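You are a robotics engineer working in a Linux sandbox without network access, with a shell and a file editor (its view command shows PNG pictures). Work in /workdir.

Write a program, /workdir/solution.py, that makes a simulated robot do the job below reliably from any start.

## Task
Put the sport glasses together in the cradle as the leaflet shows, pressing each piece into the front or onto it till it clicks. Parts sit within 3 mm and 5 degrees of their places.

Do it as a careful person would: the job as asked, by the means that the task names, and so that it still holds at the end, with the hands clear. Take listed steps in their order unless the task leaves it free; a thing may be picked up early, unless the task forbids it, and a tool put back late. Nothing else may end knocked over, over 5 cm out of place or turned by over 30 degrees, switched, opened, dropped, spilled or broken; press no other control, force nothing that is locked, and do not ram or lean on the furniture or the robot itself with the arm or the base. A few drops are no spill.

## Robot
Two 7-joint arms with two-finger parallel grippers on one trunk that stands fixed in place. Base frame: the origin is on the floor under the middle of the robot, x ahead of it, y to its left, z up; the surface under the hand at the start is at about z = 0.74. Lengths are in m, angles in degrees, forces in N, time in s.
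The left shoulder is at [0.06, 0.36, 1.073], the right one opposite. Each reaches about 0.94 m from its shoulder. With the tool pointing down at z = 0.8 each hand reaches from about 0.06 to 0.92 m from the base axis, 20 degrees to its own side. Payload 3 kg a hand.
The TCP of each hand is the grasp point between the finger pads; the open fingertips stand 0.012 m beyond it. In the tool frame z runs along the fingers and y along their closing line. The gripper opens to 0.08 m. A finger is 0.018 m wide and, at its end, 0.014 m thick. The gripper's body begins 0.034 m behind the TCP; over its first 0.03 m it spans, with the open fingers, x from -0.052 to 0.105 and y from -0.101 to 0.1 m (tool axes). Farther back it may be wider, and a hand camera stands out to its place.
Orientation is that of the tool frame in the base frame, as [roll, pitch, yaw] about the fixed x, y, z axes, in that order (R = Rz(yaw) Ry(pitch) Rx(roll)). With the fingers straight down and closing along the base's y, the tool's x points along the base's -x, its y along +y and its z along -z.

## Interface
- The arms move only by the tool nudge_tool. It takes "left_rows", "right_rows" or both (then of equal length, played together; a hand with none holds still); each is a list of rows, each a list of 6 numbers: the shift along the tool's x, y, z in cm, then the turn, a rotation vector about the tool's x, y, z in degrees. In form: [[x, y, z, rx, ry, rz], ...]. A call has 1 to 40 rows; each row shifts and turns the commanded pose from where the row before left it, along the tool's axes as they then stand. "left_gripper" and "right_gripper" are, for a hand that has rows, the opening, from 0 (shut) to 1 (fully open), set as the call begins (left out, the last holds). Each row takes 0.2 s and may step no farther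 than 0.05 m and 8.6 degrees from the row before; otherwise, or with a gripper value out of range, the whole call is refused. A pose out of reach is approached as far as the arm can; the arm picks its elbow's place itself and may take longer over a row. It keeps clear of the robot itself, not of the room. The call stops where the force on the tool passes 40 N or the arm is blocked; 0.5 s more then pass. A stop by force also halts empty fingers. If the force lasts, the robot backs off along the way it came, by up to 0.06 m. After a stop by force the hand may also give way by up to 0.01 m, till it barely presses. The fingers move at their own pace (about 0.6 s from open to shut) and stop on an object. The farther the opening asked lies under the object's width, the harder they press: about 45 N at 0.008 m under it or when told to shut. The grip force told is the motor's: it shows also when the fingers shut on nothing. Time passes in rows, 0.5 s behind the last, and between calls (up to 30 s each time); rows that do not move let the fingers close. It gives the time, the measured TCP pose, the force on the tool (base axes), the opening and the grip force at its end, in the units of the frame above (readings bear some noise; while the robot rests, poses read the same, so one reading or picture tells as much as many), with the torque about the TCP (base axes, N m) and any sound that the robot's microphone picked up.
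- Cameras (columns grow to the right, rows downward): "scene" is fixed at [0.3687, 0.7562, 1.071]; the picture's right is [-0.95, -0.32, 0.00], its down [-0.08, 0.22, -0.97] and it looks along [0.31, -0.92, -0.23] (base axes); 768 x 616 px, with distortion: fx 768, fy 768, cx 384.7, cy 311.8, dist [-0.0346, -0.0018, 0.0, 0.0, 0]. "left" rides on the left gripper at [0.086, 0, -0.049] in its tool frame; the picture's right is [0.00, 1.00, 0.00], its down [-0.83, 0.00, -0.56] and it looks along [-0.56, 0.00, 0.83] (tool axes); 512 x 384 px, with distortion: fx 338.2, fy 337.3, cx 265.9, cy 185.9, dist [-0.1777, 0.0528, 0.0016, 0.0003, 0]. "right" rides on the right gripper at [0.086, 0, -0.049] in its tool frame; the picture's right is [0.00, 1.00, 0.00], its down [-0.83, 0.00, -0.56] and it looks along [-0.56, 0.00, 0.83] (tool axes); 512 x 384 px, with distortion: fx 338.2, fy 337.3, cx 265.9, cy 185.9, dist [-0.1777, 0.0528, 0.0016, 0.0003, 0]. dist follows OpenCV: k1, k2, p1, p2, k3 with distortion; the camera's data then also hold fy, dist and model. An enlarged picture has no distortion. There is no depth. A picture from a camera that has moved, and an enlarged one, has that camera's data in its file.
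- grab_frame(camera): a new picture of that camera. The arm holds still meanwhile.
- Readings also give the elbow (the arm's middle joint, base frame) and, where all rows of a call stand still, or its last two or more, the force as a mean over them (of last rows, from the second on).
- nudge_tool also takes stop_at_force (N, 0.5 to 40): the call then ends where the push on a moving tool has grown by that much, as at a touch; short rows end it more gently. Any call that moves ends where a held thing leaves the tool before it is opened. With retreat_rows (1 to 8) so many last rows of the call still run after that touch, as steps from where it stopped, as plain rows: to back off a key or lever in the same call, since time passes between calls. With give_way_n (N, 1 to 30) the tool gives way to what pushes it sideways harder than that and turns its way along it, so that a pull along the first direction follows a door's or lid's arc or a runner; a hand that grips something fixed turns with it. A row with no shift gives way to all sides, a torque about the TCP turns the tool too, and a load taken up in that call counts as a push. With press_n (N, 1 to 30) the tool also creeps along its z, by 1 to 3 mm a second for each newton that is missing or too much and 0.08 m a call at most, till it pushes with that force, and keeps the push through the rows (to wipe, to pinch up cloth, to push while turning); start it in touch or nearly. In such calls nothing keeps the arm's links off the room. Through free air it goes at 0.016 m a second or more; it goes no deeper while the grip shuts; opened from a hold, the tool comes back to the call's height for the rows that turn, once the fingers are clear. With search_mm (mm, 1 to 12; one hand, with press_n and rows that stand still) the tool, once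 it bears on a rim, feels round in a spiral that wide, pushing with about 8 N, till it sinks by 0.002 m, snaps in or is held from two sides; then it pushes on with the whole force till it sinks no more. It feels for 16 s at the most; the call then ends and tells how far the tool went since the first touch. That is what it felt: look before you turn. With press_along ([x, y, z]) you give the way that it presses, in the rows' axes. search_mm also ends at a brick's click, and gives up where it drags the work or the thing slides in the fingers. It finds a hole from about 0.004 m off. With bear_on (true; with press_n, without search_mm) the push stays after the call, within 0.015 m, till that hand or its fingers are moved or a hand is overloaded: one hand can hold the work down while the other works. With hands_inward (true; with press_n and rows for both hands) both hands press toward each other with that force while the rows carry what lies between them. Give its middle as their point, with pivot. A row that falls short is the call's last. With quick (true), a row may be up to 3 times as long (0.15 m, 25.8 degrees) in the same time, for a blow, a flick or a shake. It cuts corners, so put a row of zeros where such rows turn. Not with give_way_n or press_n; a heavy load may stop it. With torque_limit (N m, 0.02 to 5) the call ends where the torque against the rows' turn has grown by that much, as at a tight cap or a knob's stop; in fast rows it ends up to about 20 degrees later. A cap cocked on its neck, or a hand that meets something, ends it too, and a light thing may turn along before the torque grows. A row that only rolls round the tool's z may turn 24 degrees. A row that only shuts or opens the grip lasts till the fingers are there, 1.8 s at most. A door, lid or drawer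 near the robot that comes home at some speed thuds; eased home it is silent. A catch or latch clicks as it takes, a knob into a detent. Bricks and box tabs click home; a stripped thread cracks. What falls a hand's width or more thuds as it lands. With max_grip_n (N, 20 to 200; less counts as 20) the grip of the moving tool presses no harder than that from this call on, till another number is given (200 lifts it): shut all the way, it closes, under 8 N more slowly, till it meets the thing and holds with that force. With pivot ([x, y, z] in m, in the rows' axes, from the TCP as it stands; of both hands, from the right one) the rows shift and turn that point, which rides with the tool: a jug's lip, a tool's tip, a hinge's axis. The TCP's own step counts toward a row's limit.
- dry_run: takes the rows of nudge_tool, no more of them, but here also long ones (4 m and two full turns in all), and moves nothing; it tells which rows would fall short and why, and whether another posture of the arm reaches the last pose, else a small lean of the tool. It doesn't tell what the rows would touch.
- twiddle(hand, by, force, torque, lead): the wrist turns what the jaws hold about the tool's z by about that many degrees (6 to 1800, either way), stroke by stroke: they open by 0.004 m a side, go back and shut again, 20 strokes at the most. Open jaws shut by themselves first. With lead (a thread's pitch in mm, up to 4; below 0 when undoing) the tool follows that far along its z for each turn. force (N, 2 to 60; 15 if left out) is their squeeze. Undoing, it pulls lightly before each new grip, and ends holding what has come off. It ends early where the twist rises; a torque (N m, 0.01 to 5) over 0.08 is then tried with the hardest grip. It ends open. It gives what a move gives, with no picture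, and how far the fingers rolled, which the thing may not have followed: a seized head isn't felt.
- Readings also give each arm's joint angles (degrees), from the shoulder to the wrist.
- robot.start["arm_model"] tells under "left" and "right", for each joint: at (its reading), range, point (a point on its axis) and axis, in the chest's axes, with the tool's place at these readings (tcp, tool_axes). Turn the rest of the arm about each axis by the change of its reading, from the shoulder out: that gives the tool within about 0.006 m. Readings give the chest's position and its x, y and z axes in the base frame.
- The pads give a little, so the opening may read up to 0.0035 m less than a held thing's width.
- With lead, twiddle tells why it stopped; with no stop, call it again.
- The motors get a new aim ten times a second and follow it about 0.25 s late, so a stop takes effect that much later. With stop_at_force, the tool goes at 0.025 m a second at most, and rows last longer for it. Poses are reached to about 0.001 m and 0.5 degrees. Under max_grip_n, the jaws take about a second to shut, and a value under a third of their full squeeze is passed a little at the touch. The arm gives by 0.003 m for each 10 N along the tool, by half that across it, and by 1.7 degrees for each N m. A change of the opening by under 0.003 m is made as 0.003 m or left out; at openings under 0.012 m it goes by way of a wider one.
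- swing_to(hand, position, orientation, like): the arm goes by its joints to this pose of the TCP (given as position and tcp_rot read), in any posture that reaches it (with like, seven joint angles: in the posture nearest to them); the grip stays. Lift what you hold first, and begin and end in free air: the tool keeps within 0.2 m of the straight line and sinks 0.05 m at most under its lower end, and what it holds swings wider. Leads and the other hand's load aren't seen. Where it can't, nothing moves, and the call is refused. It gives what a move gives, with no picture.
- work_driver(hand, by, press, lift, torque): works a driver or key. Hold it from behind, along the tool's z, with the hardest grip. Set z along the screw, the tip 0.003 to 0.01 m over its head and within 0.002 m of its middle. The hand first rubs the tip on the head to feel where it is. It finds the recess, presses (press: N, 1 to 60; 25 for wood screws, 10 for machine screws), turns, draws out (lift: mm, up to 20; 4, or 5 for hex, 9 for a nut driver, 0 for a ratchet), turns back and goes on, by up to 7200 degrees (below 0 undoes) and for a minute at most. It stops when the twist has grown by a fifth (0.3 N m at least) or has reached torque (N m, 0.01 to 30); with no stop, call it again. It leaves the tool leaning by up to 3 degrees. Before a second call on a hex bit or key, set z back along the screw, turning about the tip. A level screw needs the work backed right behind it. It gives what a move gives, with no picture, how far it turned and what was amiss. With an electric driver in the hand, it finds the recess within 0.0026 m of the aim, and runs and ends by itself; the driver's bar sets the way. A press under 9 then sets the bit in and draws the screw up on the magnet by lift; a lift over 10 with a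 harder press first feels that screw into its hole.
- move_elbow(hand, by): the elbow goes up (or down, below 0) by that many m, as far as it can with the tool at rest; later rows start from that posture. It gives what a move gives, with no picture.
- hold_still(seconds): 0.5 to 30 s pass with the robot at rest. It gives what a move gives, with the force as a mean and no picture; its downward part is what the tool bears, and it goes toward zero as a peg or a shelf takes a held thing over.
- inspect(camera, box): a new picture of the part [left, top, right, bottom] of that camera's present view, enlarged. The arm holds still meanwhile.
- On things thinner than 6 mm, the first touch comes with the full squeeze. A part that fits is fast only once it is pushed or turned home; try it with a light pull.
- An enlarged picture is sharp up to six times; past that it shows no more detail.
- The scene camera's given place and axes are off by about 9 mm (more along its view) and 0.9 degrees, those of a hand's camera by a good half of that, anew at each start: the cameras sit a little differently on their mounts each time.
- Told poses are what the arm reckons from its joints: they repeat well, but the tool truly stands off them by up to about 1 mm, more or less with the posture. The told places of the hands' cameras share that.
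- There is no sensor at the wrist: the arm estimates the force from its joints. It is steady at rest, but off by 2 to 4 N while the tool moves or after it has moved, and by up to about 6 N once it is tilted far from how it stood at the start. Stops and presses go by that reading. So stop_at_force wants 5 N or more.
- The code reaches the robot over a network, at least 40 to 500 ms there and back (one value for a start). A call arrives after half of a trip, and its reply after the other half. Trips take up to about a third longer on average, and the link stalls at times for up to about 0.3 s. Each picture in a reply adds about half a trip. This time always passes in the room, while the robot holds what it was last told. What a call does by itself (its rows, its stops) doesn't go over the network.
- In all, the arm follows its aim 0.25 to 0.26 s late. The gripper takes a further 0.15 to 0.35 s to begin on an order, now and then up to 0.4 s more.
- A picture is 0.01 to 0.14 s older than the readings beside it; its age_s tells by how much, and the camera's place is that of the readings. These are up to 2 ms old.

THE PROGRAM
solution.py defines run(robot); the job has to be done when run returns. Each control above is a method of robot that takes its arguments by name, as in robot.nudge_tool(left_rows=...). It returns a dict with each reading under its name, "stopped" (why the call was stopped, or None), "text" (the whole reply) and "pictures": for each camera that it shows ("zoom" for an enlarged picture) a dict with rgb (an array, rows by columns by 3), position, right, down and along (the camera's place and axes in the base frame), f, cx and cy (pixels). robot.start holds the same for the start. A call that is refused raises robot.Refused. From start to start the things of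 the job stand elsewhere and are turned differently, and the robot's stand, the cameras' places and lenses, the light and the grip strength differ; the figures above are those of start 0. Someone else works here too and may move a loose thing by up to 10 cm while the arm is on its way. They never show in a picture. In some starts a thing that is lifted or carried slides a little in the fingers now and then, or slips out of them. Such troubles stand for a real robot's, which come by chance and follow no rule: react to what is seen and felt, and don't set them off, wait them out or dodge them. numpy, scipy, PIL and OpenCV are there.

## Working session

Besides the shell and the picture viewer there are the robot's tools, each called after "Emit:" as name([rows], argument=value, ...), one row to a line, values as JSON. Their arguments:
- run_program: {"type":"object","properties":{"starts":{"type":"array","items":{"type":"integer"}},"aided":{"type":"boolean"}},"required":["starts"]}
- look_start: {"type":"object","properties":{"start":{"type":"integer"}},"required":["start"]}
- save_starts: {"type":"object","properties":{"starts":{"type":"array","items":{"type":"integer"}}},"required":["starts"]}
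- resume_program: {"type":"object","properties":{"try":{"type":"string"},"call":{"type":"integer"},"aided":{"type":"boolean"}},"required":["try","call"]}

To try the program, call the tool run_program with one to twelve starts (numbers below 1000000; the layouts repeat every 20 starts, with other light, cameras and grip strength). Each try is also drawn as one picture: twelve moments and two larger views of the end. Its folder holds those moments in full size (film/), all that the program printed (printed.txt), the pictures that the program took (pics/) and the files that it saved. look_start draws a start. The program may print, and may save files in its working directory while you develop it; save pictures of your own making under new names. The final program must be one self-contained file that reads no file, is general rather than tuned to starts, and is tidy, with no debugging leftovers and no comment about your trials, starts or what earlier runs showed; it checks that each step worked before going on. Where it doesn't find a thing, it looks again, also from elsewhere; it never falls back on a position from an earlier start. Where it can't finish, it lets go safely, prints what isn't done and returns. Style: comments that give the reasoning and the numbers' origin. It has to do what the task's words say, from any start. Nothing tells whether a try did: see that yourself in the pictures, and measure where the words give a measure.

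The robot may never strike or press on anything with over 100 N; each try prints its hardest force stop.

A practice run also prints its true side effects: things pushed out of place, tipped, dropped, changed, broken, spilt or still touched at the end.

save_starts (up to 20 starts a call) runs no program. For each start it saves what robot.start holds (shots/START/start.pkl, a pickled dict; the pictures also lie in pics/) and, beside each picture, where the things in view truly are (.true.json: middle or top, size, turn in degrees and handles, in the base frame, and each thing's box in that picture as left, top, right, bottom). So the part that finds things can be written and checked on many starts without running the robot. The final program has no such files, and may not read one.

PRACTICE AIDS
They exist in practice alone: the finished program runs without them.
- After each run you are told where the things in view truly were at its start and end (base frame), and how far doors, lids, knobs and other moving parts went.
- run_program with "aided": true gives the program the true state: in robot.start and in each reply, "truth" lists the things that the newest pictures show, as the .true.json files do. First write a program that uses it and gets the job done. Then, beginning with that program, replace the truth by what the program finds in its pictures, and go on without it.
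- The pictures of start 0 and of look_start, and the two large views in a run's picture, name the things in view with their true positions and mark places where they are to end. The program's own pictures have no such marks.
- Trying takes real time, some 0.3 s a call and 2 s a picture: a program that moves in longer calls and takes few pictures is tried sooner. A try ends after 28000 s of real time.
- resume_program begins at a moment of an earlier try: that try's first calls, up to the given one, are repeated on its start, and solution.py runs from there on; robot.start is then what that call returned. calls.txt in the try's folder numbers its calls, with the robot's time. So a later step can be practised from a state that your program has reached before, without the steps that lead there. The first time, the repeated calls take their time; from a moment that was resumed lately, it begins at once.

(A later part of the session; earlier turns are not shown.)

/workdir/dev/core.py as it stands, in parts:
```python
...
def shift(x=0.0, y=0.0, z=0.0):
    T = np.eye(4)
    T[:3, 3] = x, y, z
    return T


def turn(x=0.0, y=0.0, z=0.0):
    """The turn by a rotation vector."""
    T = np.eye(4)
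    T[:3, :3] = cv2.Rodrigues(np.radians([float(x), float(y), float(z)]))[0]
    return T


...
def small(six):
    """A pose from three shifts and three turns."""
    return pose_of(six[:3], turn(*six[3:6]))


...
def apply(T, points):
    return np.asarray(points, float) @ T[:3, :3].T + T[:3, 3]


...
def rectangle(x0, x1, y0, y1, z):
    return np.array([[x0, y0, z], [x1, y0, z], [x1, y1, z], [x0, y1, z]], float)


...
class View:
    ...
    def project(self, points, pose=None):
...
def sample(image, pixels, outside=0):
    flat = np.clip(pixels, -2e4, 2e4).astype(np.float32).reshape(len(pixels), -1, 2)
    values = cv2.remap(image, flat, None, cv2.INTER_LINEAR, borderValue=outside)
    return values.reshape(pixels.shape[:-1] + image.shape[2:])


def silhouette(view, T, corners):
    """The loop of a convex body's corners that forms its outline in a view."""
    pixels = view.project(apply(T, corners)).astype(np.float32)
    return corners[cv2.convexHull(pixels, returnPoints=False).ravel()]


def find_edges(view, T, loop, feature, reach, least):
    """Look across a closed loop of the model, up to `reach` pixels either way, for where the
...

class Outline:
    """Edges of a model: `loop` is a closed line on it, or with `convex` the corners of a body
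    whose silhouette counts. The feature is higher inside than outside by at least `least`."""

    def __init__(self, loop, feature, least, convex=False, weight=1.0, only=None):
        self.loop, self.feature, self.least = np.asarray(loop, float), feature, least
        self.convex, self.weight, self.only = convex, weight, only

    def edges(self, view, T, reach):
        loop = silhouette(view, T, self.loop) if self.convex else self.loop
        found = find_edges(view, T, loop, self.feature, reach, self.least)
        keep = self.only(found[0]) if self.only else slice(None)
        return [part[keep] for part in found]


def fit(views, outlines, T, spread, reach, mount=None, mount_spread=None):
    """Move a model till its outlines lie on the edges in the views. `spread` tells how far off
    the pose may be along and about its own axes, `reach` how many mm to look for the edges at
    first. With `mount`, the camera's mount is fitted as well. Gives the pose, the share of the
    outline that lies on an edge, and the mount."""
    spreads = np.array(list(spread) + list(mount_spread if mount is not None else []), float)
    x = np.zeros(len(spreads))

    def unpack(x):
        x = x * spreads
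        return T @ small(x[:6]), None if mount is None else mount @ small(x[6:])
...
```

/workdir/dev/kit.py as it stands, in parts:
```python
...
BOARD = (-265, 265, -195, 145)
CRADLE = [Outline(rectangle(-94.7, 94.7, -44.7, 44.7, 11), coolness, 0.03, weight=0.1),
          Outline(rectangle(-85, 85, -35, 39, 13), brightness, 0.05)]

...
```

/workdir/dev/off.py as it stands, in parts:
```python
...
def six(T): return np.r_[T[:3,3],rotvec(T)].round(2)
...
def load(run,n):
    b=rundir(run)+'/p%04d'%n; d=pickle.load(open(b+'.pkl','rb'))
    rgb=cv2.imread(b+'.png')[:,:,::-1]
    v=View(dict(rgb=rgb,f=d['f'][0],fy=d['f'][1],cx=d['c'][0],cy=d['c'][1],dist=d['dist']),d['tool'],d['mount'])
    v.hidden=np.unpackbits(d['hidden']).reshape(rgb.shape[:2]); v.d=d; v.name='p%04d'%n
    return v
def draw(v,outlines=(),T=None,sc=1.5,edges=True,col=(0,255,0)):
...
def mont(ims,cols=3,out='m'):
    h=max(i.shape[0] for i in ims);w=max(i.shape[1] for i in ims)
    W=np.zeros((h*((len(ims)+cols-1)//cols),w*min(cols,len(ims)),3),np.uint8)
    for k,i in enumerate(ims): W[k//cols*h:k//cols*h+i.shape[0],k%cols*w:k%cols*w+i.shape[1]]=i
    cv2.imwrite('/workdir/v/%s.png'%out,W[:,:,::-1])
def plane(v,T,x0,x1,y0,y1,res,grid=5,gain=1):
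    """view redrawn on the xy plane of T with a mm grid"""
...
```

View /workdir/v/m.png

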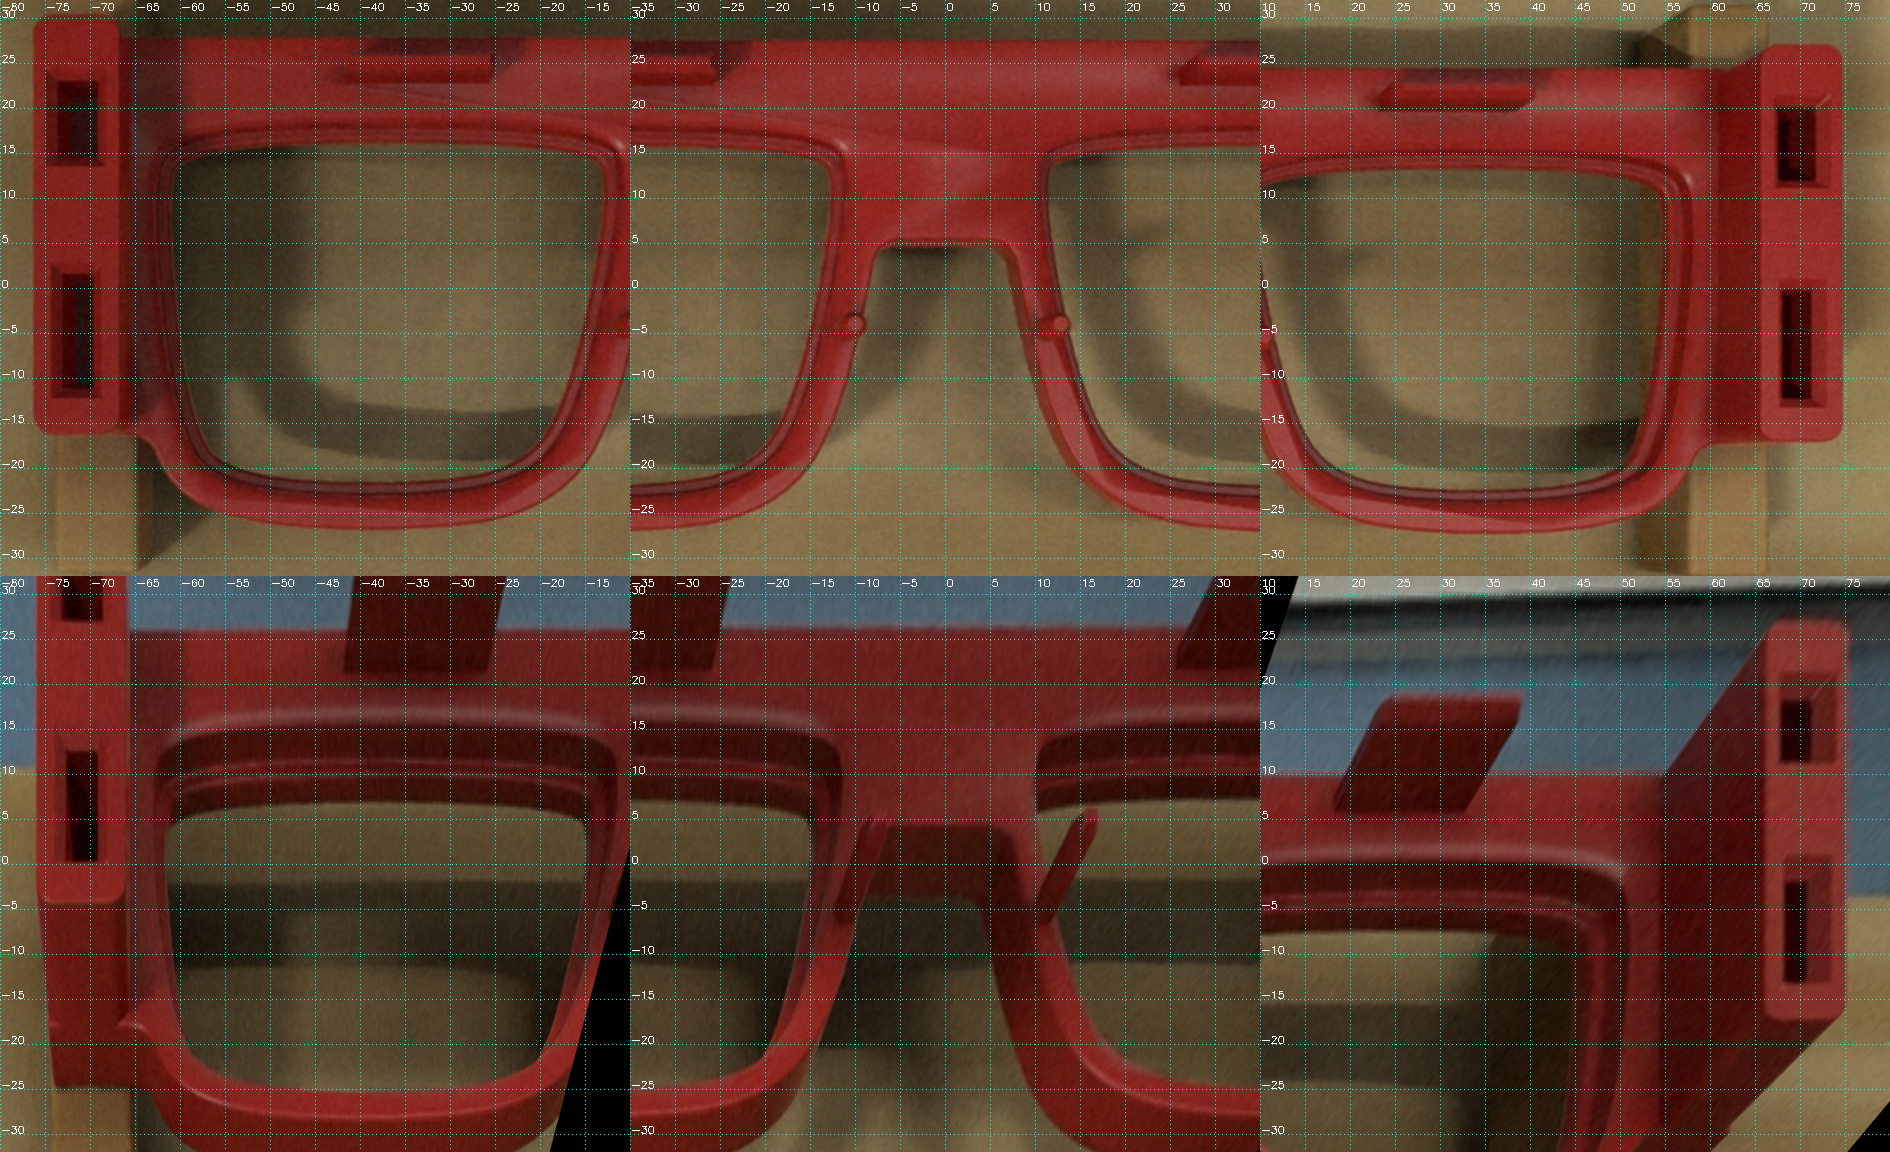

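```bash
cd /workdir/dev; python3 - <<'E'
s=open('core.py').read()
a=s.index('class Outline:'); b=s.index('def fit(')
s=s[:a]+'''class Outline:
    """The outline of a model made of convex solids, each given by its corners. The feature is
    higher inside it than outside, by at least `least`."""

    def __init__(self, solids, feature, least, weight=1.0, only=None):
        self.solids, self.feature, self.least, self.weight, self.only = solids, feature, least, weight, only

    def mask(self, view, T):
        mask = np.zeros_like(view.hidden)
        for solid in self.solids:
            pixels = np.clip(view.project(apply(T, silhouette(view, T, solid))), -2e4, 2e4)
            cv2.fillConvexPoly(mask, np.round(pixels * 16).astype(np.int32), 1, shift=4)
        return mask

    def edges(self, view, T, reach):
        found = [find_edges(view, T, silhouette(view, T, solid), self.feature, reach, self.least)
                 for solid in self.solids]
        points, normals, pixels, strong = (np.concatenate(column) for column in zip(*found))
        keep = self.only(points) if self.only else np.ones(len(points), bool)
        if len(self.solids) > 1 and len(points):
            keep &= sample(self.mask(view, T), view.project(apply(T, points)) + 2.5 * normals) == 0
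        return points[keep], normals[keep], pixels[keep], strong[keep]


'''+s[b:]
open('core.py','w').write(s)
s=open('kit.py').read()
s=s.replace('Outline(rectangle(-94.7, 94.7, -44.7, 44.7, 11)','Outline([rectangle(-94.7, 94.7, -44.7, 44.7, 11)]').replace('Outline(rectangle(-85, 85, -35, 39, 13)','Outline([rectangle(-85, 85, -35, 39, 13)]')
open('kit.py','w').write(s)
E
cat >> off.py <<'E'
def shape_fit(groups,make,p0,sp,reach=(12,8,5,3,3),pose_sp=(3,3,.01,.01,.01,2),view_sp=0.1):
    """groups: [(views,T)], make(p)->outlines. fits shape params p + pose per group (+small per-view shift)"""
    p0=np.array(p0,float); sp=np.ones(len(p0))*sp; n=len(p0); nv=sum(len(g[0]) for g in groups)
    S=np.r_[sp,np.concatenate([g[2] if len(g)>2 else pose_sp for g in groups]),np.ones(3*nv)*view_sp]; x=np.zeros(len(S))
    def un(x):
        y=x*S; out=[];k=n+6*len(groups)
        for i,g in enumerate(groups):
            for v in g[0]: out.append((v,shift(*y[k:k+3])@g[1]@small(y[n+6*i:n+6*i+6]))); k+=3
        return p0+y[:n],out
    def sd(poly,q):
        a=poly;b=np.roll(poly,-1,0);d=b-a;L=np.linalg.norm(d,axis=1);m=L>1e-4;a,d,L=a[m],d[m],L[m]
        nn=np.c_[d[:,1],-d[:,0]]/L[:,None]; nn*=np.sign(((a-poly.mean(0))*nn).sum(1))[:,None]
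        return ((q[:,None]-a)*nn).sum(-1).max(1)
    for r in reach:
        p,VT=un(x); O=make(p); obs=[]
        for v,T in VT:
            obs.append([(lambda e:e[2][e[3]])(o.edges(v,T,r)) for o in O])
        def res(x):
            p,VT=un(x); O=make(p); R=[]
            for (v,T),ob in zip(VT,obs):
                for o,q in zip(O,ob):
                    if len(q): R.append(np.min([sd(v.project(apply(T,silhouette(v,T,s))),q) for s in o.solids],0))
            R=np.concatenate(R); w=r/5
            return np.r_[np.sign(R)*np.sqrt(np.log1p((R/w)**2))*0.3,x]
        s=least_squares(res,x,diff_step=None,max_nfev=8,jac='2-point'); x=s.x
    p,VT=un(x); y=x*S
    return p,[g[1]@small(y[n+6*i:n+6*i+6]) for i,g in enumerate(groups)],VT
E
cat > g1.py <<'E'
from off import *
def lens_loop(p,grow=0,n=48):
    a,b,nt,nb,ki,ko=p[:6]
    t=np.linspace(0,2*np.pi,2000,endpoint=False); c,s=np.cos(t),np.sin(t); e=np.where(s>0,nt,nb)
    r=(np.abs(c)**e+np.abs(s)**e)**(-1/e); x=r*c;y=r*s
    x=x*(1-np.where(x<0,ki,ko)*(1-y)/2-np.where(x<0,p[6],p[7])*((1-y)/2)**2)
    return np.c_[a*x,b*y][::2000//100]
def make(p,m=1):
    l=lens_loop(p)*[m,1]
    return [Outline([np.vstack([np.c_[l,0*l[:,0]+z] for z in (0,2)])],coolness,0.05)]
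for n,u,m in ((33,-142.7,1),(31,-227.5,-1)):
    v=load(8,n)
    p,T,VT=shape_fit([([v],shift(u,-16.4,14))],lambda p:make(p,m),[26.5,20.5,5,3.5,.15,.05,0,0],[1,1,2,1,.1,.1,.1,.1],(25,12,8,5,3,3),view_sp=.001)
    print(p.round(3).tolist(),six(T[0])); l=lens_loop(p); print(l.min(0),l.max(0))
    globals()['im%d'%n]=draw(v,make(p,m),T[0])
ims=[im33,im31]
S=shift(228,14,0)
side=turn(z=90)@turn(x=90); front=turn(x=90)
ims+=[plane(load(8,64),S@shift(1.5)@side,-20,20,0,48,12)]
T=shift(225,95,0)
ims2=[plane(load(8,67),T@side,-20,20,0,135,6),plane(load(8,72),T@front,-20,20,0,135,6),plane(load(8,68),T@shift(-7)@side,-20,10,95,135,20),plane(load(8,73),T@shift(0,-10)@front,-20,10,95,135,20)]
mont(ims); cv2.imwrite('/workdir/v/m2.png',np.hstack([i[:800] for i in ims2])[:,:,::-1])
E
time python3 g1.py
```

```text
[27.084, 20.188, 5.664, 3.92, 0.196, 0.135, 0.142, -0.004] [-143.27  -16.2    14.     -0.     -0.     -0.56]
[-25.62 -20.19] [26.11 20.19]
[27.093, 20.157, 5.612, 4.161, 0.21, 0.122, 0.113, 0.022] [-227.19  -15.82   14.      0.     -0.      0.38]
[-25.58 -20.16] [26.15 20.16]
real	0m1.781s
user	0m1.838s
sys	0m0.063s
```

View /workdir/v/m.png

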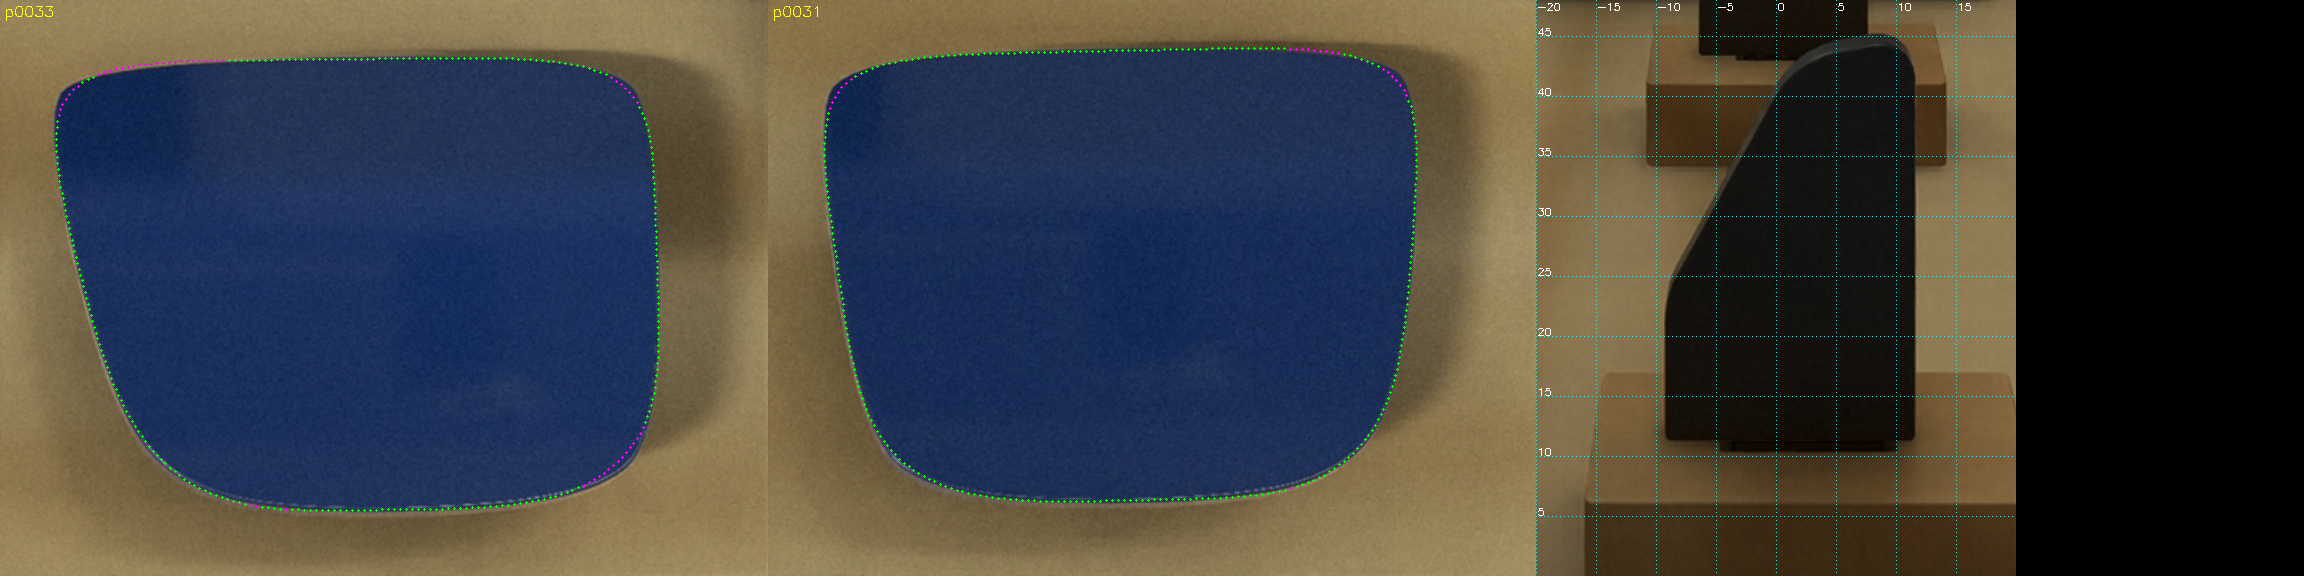

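View /workdir/v/m2.png

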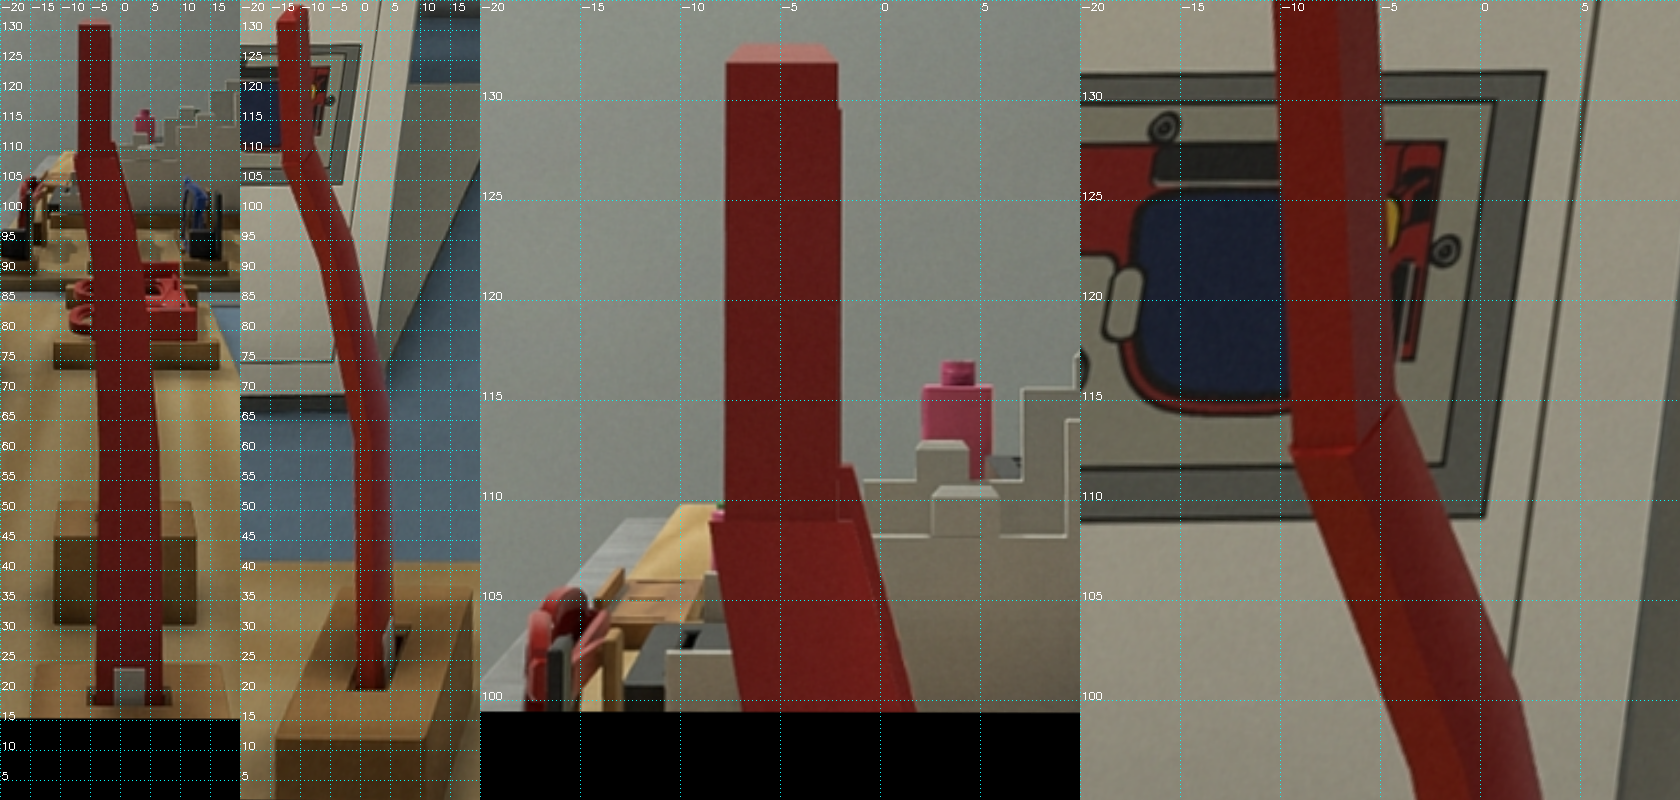

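```bash
cd /workdir; ls dev; cat dev/core.py
```

```text
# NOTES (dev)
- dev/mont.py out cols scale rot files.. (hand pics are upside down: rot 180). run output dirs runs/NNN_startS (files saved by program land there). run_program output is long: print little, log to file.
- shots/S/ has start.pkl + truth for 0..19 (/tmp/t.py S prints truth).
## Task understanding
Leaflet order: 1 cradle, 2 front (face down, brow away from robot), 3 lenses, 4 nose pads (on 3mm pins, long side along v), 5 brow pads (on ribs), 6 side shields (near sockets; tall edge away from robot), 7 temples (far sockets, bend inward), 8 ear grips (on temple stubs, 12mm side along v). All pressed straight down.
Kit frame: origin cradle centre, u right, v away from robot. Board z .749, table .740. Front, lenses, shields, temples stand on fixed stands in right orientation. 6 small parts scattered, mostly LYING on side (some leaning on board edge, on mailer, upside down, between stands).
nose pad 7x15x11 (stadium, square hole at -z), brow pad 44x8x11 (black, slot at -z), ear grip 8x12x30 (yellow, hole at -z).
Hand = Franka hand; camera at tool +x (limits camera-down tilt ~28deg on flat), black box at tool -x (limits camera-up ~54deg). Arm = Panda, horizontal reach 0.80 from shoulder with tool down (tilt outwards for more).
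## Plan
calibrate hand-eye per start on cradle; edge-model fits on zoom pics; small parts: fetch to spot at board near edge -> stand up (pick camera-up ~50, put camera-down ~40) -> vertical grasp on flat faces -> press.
dev/t.py S prints truth. Scatter repeats every 20 starts. Kit layout (mm, u,v): front centre(-172.5,99.5) z.761-.774; lenses (-227.5,-16.4)[goes to u<0 seat],(-142.7,-16.3) z.763-.765; shields bbox centre (142,13.7),(228,13.7) z.751-.792; temples bbox (147.5,93)[goes to u<0],(222.2,93) z.751-.881; board u+-265, v -195..145; cradle 190x90.
arm.py
base.py
build.sh
cal2.py
cal6L.pkl
cal_off.py
core.py
dbg.py
e1.py
e2.py
e3.py
e4.py
e5.py
g1.py
kit.py
mods
mont.py
off.py
rect0.py
t.py
tb.py
import itertools

import cv2
import numpy as np
from scipy.optimize import least_squares
from scipy.spatial.transform import Rotation


# ---------------------------------------------------------------- geometry
# Lengths are in mm and angles in degrees; a pose is a 4 x 4 matrix.

def shift(x=0.0, y=0.0, z=0.0):
    T = np.eye(4)
    T[:3, 3] = x, y, z
    return T


def turn(x=0.0, y=0.0, z=0.0):
    """The turn by a rotation vector."""
    T = np.eye(4)
    T[:3, :3] = cv2.Rodrigues(np.radians([float(x), float(y), float(z)]))[0]
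    return T


def pose_of(position, axes):
    T = shift(*position)
    T[:3, :3] = axes[:3, :3]
    return T


def small(six):
    """A pose from three shifts and three turns."""
    return pose_of(six[:3], turn(*six[3:6]))


def inv(T):
    return pose_of(-T[:3, :3].T @ T[:3, 3], T[:3, :3].T)


def apply(T, points):
    return np.asarray(points, float) @ T[:3, :3].T + T[:3, 3]


def rotvec(T):
    return Rotation.from_matrix(T[:3, :3]).as_rotvec(degrees=True)


def gap(A, B):
    """How far two poses are apart: (mm, degrees)."""
    D = inv(A) @ B
    return np.linalg.norm(D[:3, 3]), np.linalg.norm(rotvec(D))


def heading(direction):
    return np.degrees(np.arctan2(direction[1], direction[0]))


def rectangle(x0, x1, y0, y1, z):
    return np.array([[x0, y0, z], [x1, y0, z], [x1, y1, z], [x0, y1, z]], float)


def block(x0, x1, y0, y1, z0, z1):
    return np.vstack([rectangle(x0, x1, y0, y1, z0), rectangle(x0, x1, y0, y1, z1)])


def rounded_block(size, radius):
    """Corners of a block round its middle, with the edges along z rounded."""
    a, b, c = np.array(size) / 2
    arc = np.radians(np.linspace(0, 90, 7))
    quarter = np.c_[a - radius + radius * np.cos(arc), b - radius + radius * np.sin(arc), c + 0 * arc]
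    return np.vstack([quarter * signs for signs in itertools.product((1, -1), repeat=3)])


# ---------------------------------------------------------------- pictures

class View:
    """A picture, with the pose of the tool that took it and the camera's mount on that tool."""

    def __init__(self, picture, tool, mount):
        self.rgb = picture["rgb"].astype(np.float32)
        self.tool = tool
        self.pose = tool @ mount
        self.focus = np.array([picture["f"], picture.get("fy", picture["f"])], float)
        self.centre = np.array([picture["cx"], picture["cy"]], float)
        self.dist = picture.get("dist")
        self.hidden = np.zeros(self.rgb.shape[:2], np.uint8)
        self.maps = {}

    def project(self, points, pose=None):
        p = apply(inv(self.pose if pose is None else pose), points)
        xy = p[..., :2] / np.maximum(p[..., 2:], 1.0)
        if self.dist is not None:
            k1, k2, p1, p2, k3 = self.dist
            x, y = xy[..., 0], xy[..., 1]
            r2 = x * x + y * y
            radial = 1 + r2 * (k1 + r2 * (k2 + r2 * k3))
            xy = np.stack([x * radial + 2 * p1 * x * y + p2 * (r2 + 2 * x * x),
                           y * radial + p1 * (r2 + 2 * y * y) + 2 * p2 * x * y], -1)
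        return xy * self.focus + self.centre

    def scale(self, point):
        """Pixels to the mm at a point."""
        return self.focus[0] / apply(inv(self.pose), point)[2]

    def map(self, feature):
        if feature not in self.maps:
            self.maps[feature] = feature(cv2.GaussianBlur(self.rgb, (0, 0), 0.8)).astype(np.float32)
        return self.maps[feature]

    def hide(self, corners, margin=4):
        """Rule out what lies behind a convex body, such as a finger."""
        hull = cv2.convexHull(np.clip(self.project(corners), -2e4, 2e4).astype(np.int32))
        cv2.fillConvexPoly(self.hidden, hull, 1)
        cv2.polylines(self.hidden, [hull], True, 1, 2 * int(margin) + 1)

    def shows(self, pixels):
        return sample(self.hidden, pixels, outside=1) == 0


def sample(image, pixels, outside=0):
    flat = np.clip(pixels, -2e4, 2e4).astype(np.float32).reshape(len(pixels), -1, 2)
    values = cv2.remap(image, flat, None, cv2.INTER_LINEAR, borderValue=outside)
    return values.reshape(pixels.shape[:-1] + image.shape[2:])


def silhouette(view, T, corners):
    """The loop of a convex body's corners that forms its outline in a view."""
    pixels = view.project(apply(T, corners)).astype(np.float32)
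    return corners[cv2.convexHull(pixels, returnPoints=False).ravel()]


def find_edges(view, T, loop, feature, reach, least):
    """Look across a closed loop of the model, up to `reach` pixels either way, for where the
    feature falls outward most steeply. Gives the loop's points, their outward normals in the
    picture, the pixels found and whether the fall there is at least `least`."""
    ends = np.vstack([loop, loop[:1]])
    pixels = view.project(apply(T, ends))
    steps = np.diff(pixels, axis=0)
    length = np.linalg.norm(steps, axis=1) + 1e-9
    start = np.r_[0, np.cumsum(length)]
    at = np.linspace(0, start[-1], int(np.clip(start[-1] / 4, 8, 500)), endpoint=False) + 1e-6
    side = np.searchsorted(start, at) - 1
    points = ends[side] + (ends[side + 1] - ends[side]) * ((at - start[side]) / length[side])[:, None]
    along = steps[side] / length[side, None]
    clockwise = np.sign(np.sum(pixels[:-1, 0] * pixels[1:, 1] - pixels[1:, 0] * pixels[:-1, 1]))
    normals = clockwise * np.c_[along[:, 1], -along[:, 0]]
    middle = view.project(apply(T, points))

    offsets = np.arange(-np.ceil(reach) - 2, np.ceil(reach) + 2.1, 0.5)
    line = middle[:, None] + normals[:, None] * offsets[:, None]
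    profile = np.mean([sample(view.map(feature), line + along[:, None] * k) for k in (-1.5, 0, 1.5)], 0)
    shown = view.shows(line)
    fall = np.where(shown[:, :-6] & shown[:, 6:], profile[:, :-6] - profile[:, 6:], 0)
    offsets = offsets[3:-3]
    best = 1 + np.argmax((fall * (1 - 0.4 * (offsets / offsets[-1]) ** 2))[:, 1:-1], axis=1)
    rows = np.arange(len(best))
    before, peak, after = fall[rows, best - 1], fall[rows, best], fall[rows, best + 1]
    fine = np.clip(0.5 * (after - before) / np.maximum(2 * peak - before - after, 1e-6), -1, 1)
    found = middle + normals * (offsets[best] + 0.5 * fine)[:, None]
    keep = shown[:, len(offsets) // 2 - 3:len(offsets) // 2 + 10].all(1)
    return points[keep], normals[keep], found[keep], peak[keep] >= least


class Outline:
    """The outline of a model made of convex solids, each given by its corners. The feature is
    higher inside it than outside, by at least `least`."""

    def __init__(self, solids, feature, least, weight=1.0, only=None):
        self.solids, self.feature, self.least, self.weight, self.only = solids, feature, least, weight, only

    def mask(self, view, T):
        mask = np.zeros_like(view.hidden)
        for solid in self.solids:
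            pixels = np.clip(view.project(apply(T, silhouette(view, T, solid))), -2e4, 2e4)
            cv2.fillConvexPoly(mask, np.round(pixels * 16).astype(np.int32), 1, shift=4)
        return mask

    def edges(self, view, T, reach):
        found = [find_edges(view, T, silhouette(view, T, solid), self.feature, reach, self.least)
                 for solid in self.solids]
        points, normals, pixels, strong = (np.concatenate(column) for column in zip(*found))
        keep = self.only(points) if self.only else np.ones(len(points), bool)
        if len(self.solids) > 1 and len(points):
            keep &= sample(self.mask(view, T), view.project(apply(T, points)) + 2.5 * normals) == 0
        return points[keep], normals[keep], pixels[keep], strong[keep]


def fit(views, outlines, T, spread, reach, mount=None, mount_spread=None):
    """Move a model till its outlines lie on the edges in the views. `spread` tells how far off
    the pose may be along and about its own axes, `reach` how many mm to look for the edges at
    first. With `mount`, the camera's mount is fitted as well. Gives the pose, the share of the
    outline that lies on an edge, and the mount."""
    spreads = np.array(list(spread) + list(mount_spread if mount is not None else []), float)
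    x = np.zeros(len(spreads))

    def unpack(x):
        x = x * spreads
        return T @ small(x[:6]), None if mount is None else mount @ small(x[6:])

    def misses(x, seen):
        pose, new_mount = unpack(x)
        return [np.sum((view.project(apply(pose, points), None if mount is None else view.tool @ new_mount)
                        - pixels) * normals, axis=1) for view, _, points, normals, pixels, _ in seen]

    reach_px = max(reach * max(view.scale(T[:3, 3]) for view in views), 3.0)
    share = 0.0
    for radius in list(np.geomspace(reach_px, 3.0, 6)) + [3.0]:
        pose, new_mount = unpack(x)
        for view in views if mount is not None else []:
            view.pose = view.tool @ new_mount
        seen = [(view, outline.weight, *outline.edges(view, pose, radius)) for view in views for outline in outlines]
        seen = [s for s in seen if len(s[2])]
        if sum(s[5].sum() for s in seen) < 10:
            return T, 0.0, mount
        weights = np.concatenate([s[1] * s[5] for s in seen])
        for width in (radius / 2, radius / 4, radius / 6):
            miss = np.concatenate(misses(x, seen))
            slope = np.column_stack([(np.concatenate(misses(x + 1e-3 * e, seen)) - miss) * 1e3
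                                     for e in np.eye(len(x))])
            # Cauchy weights drop stray edges; neighbouring samples err alike, so each counts a tenth.
            w = weights / (1 + (miss / width) ** 2) ** 2 * 0.1 / width ** 2
            x = x - np.linalg.solve(slope.T @ (slope * w[:, None]) + np.eye(len(x)), slope.T @ (w * miss) + x)
        on_edge = (np.abs(np.concatenate(misses(x, seen))) < 1.5) & (weights > 0)
        share = on_edge.mean()
    pose, new_mount = unpack(x)
    return pose, share, new_mount


# Features: all but the last two are ratios, so they bear shadows and any exposure.

def coolness(c):
    """Low on wood, yellow and red; about zero on grey, black and white; high on blue."""
    return (c[..., 2] - c[..., 0]) / (c.sum(-1) + 20)


def redness(c):
    return (c[..., 0] - 1.6 * c[..., 1] + 0.6 * c[..., 2]) / (c.sum(-1) + 20)


def not_red(c):
    return -redness(c)


def yellowness(c):
    return (np.minimum(c[..., 0], c[..., 1]) - c[..., 2]) / (c.sum(-1) + 20)


def brightness(c):
    return np.sqrt(c.mean(-1) / 255)


def darkness(c):
    return -np.log(c.max(-1) + 25)
```

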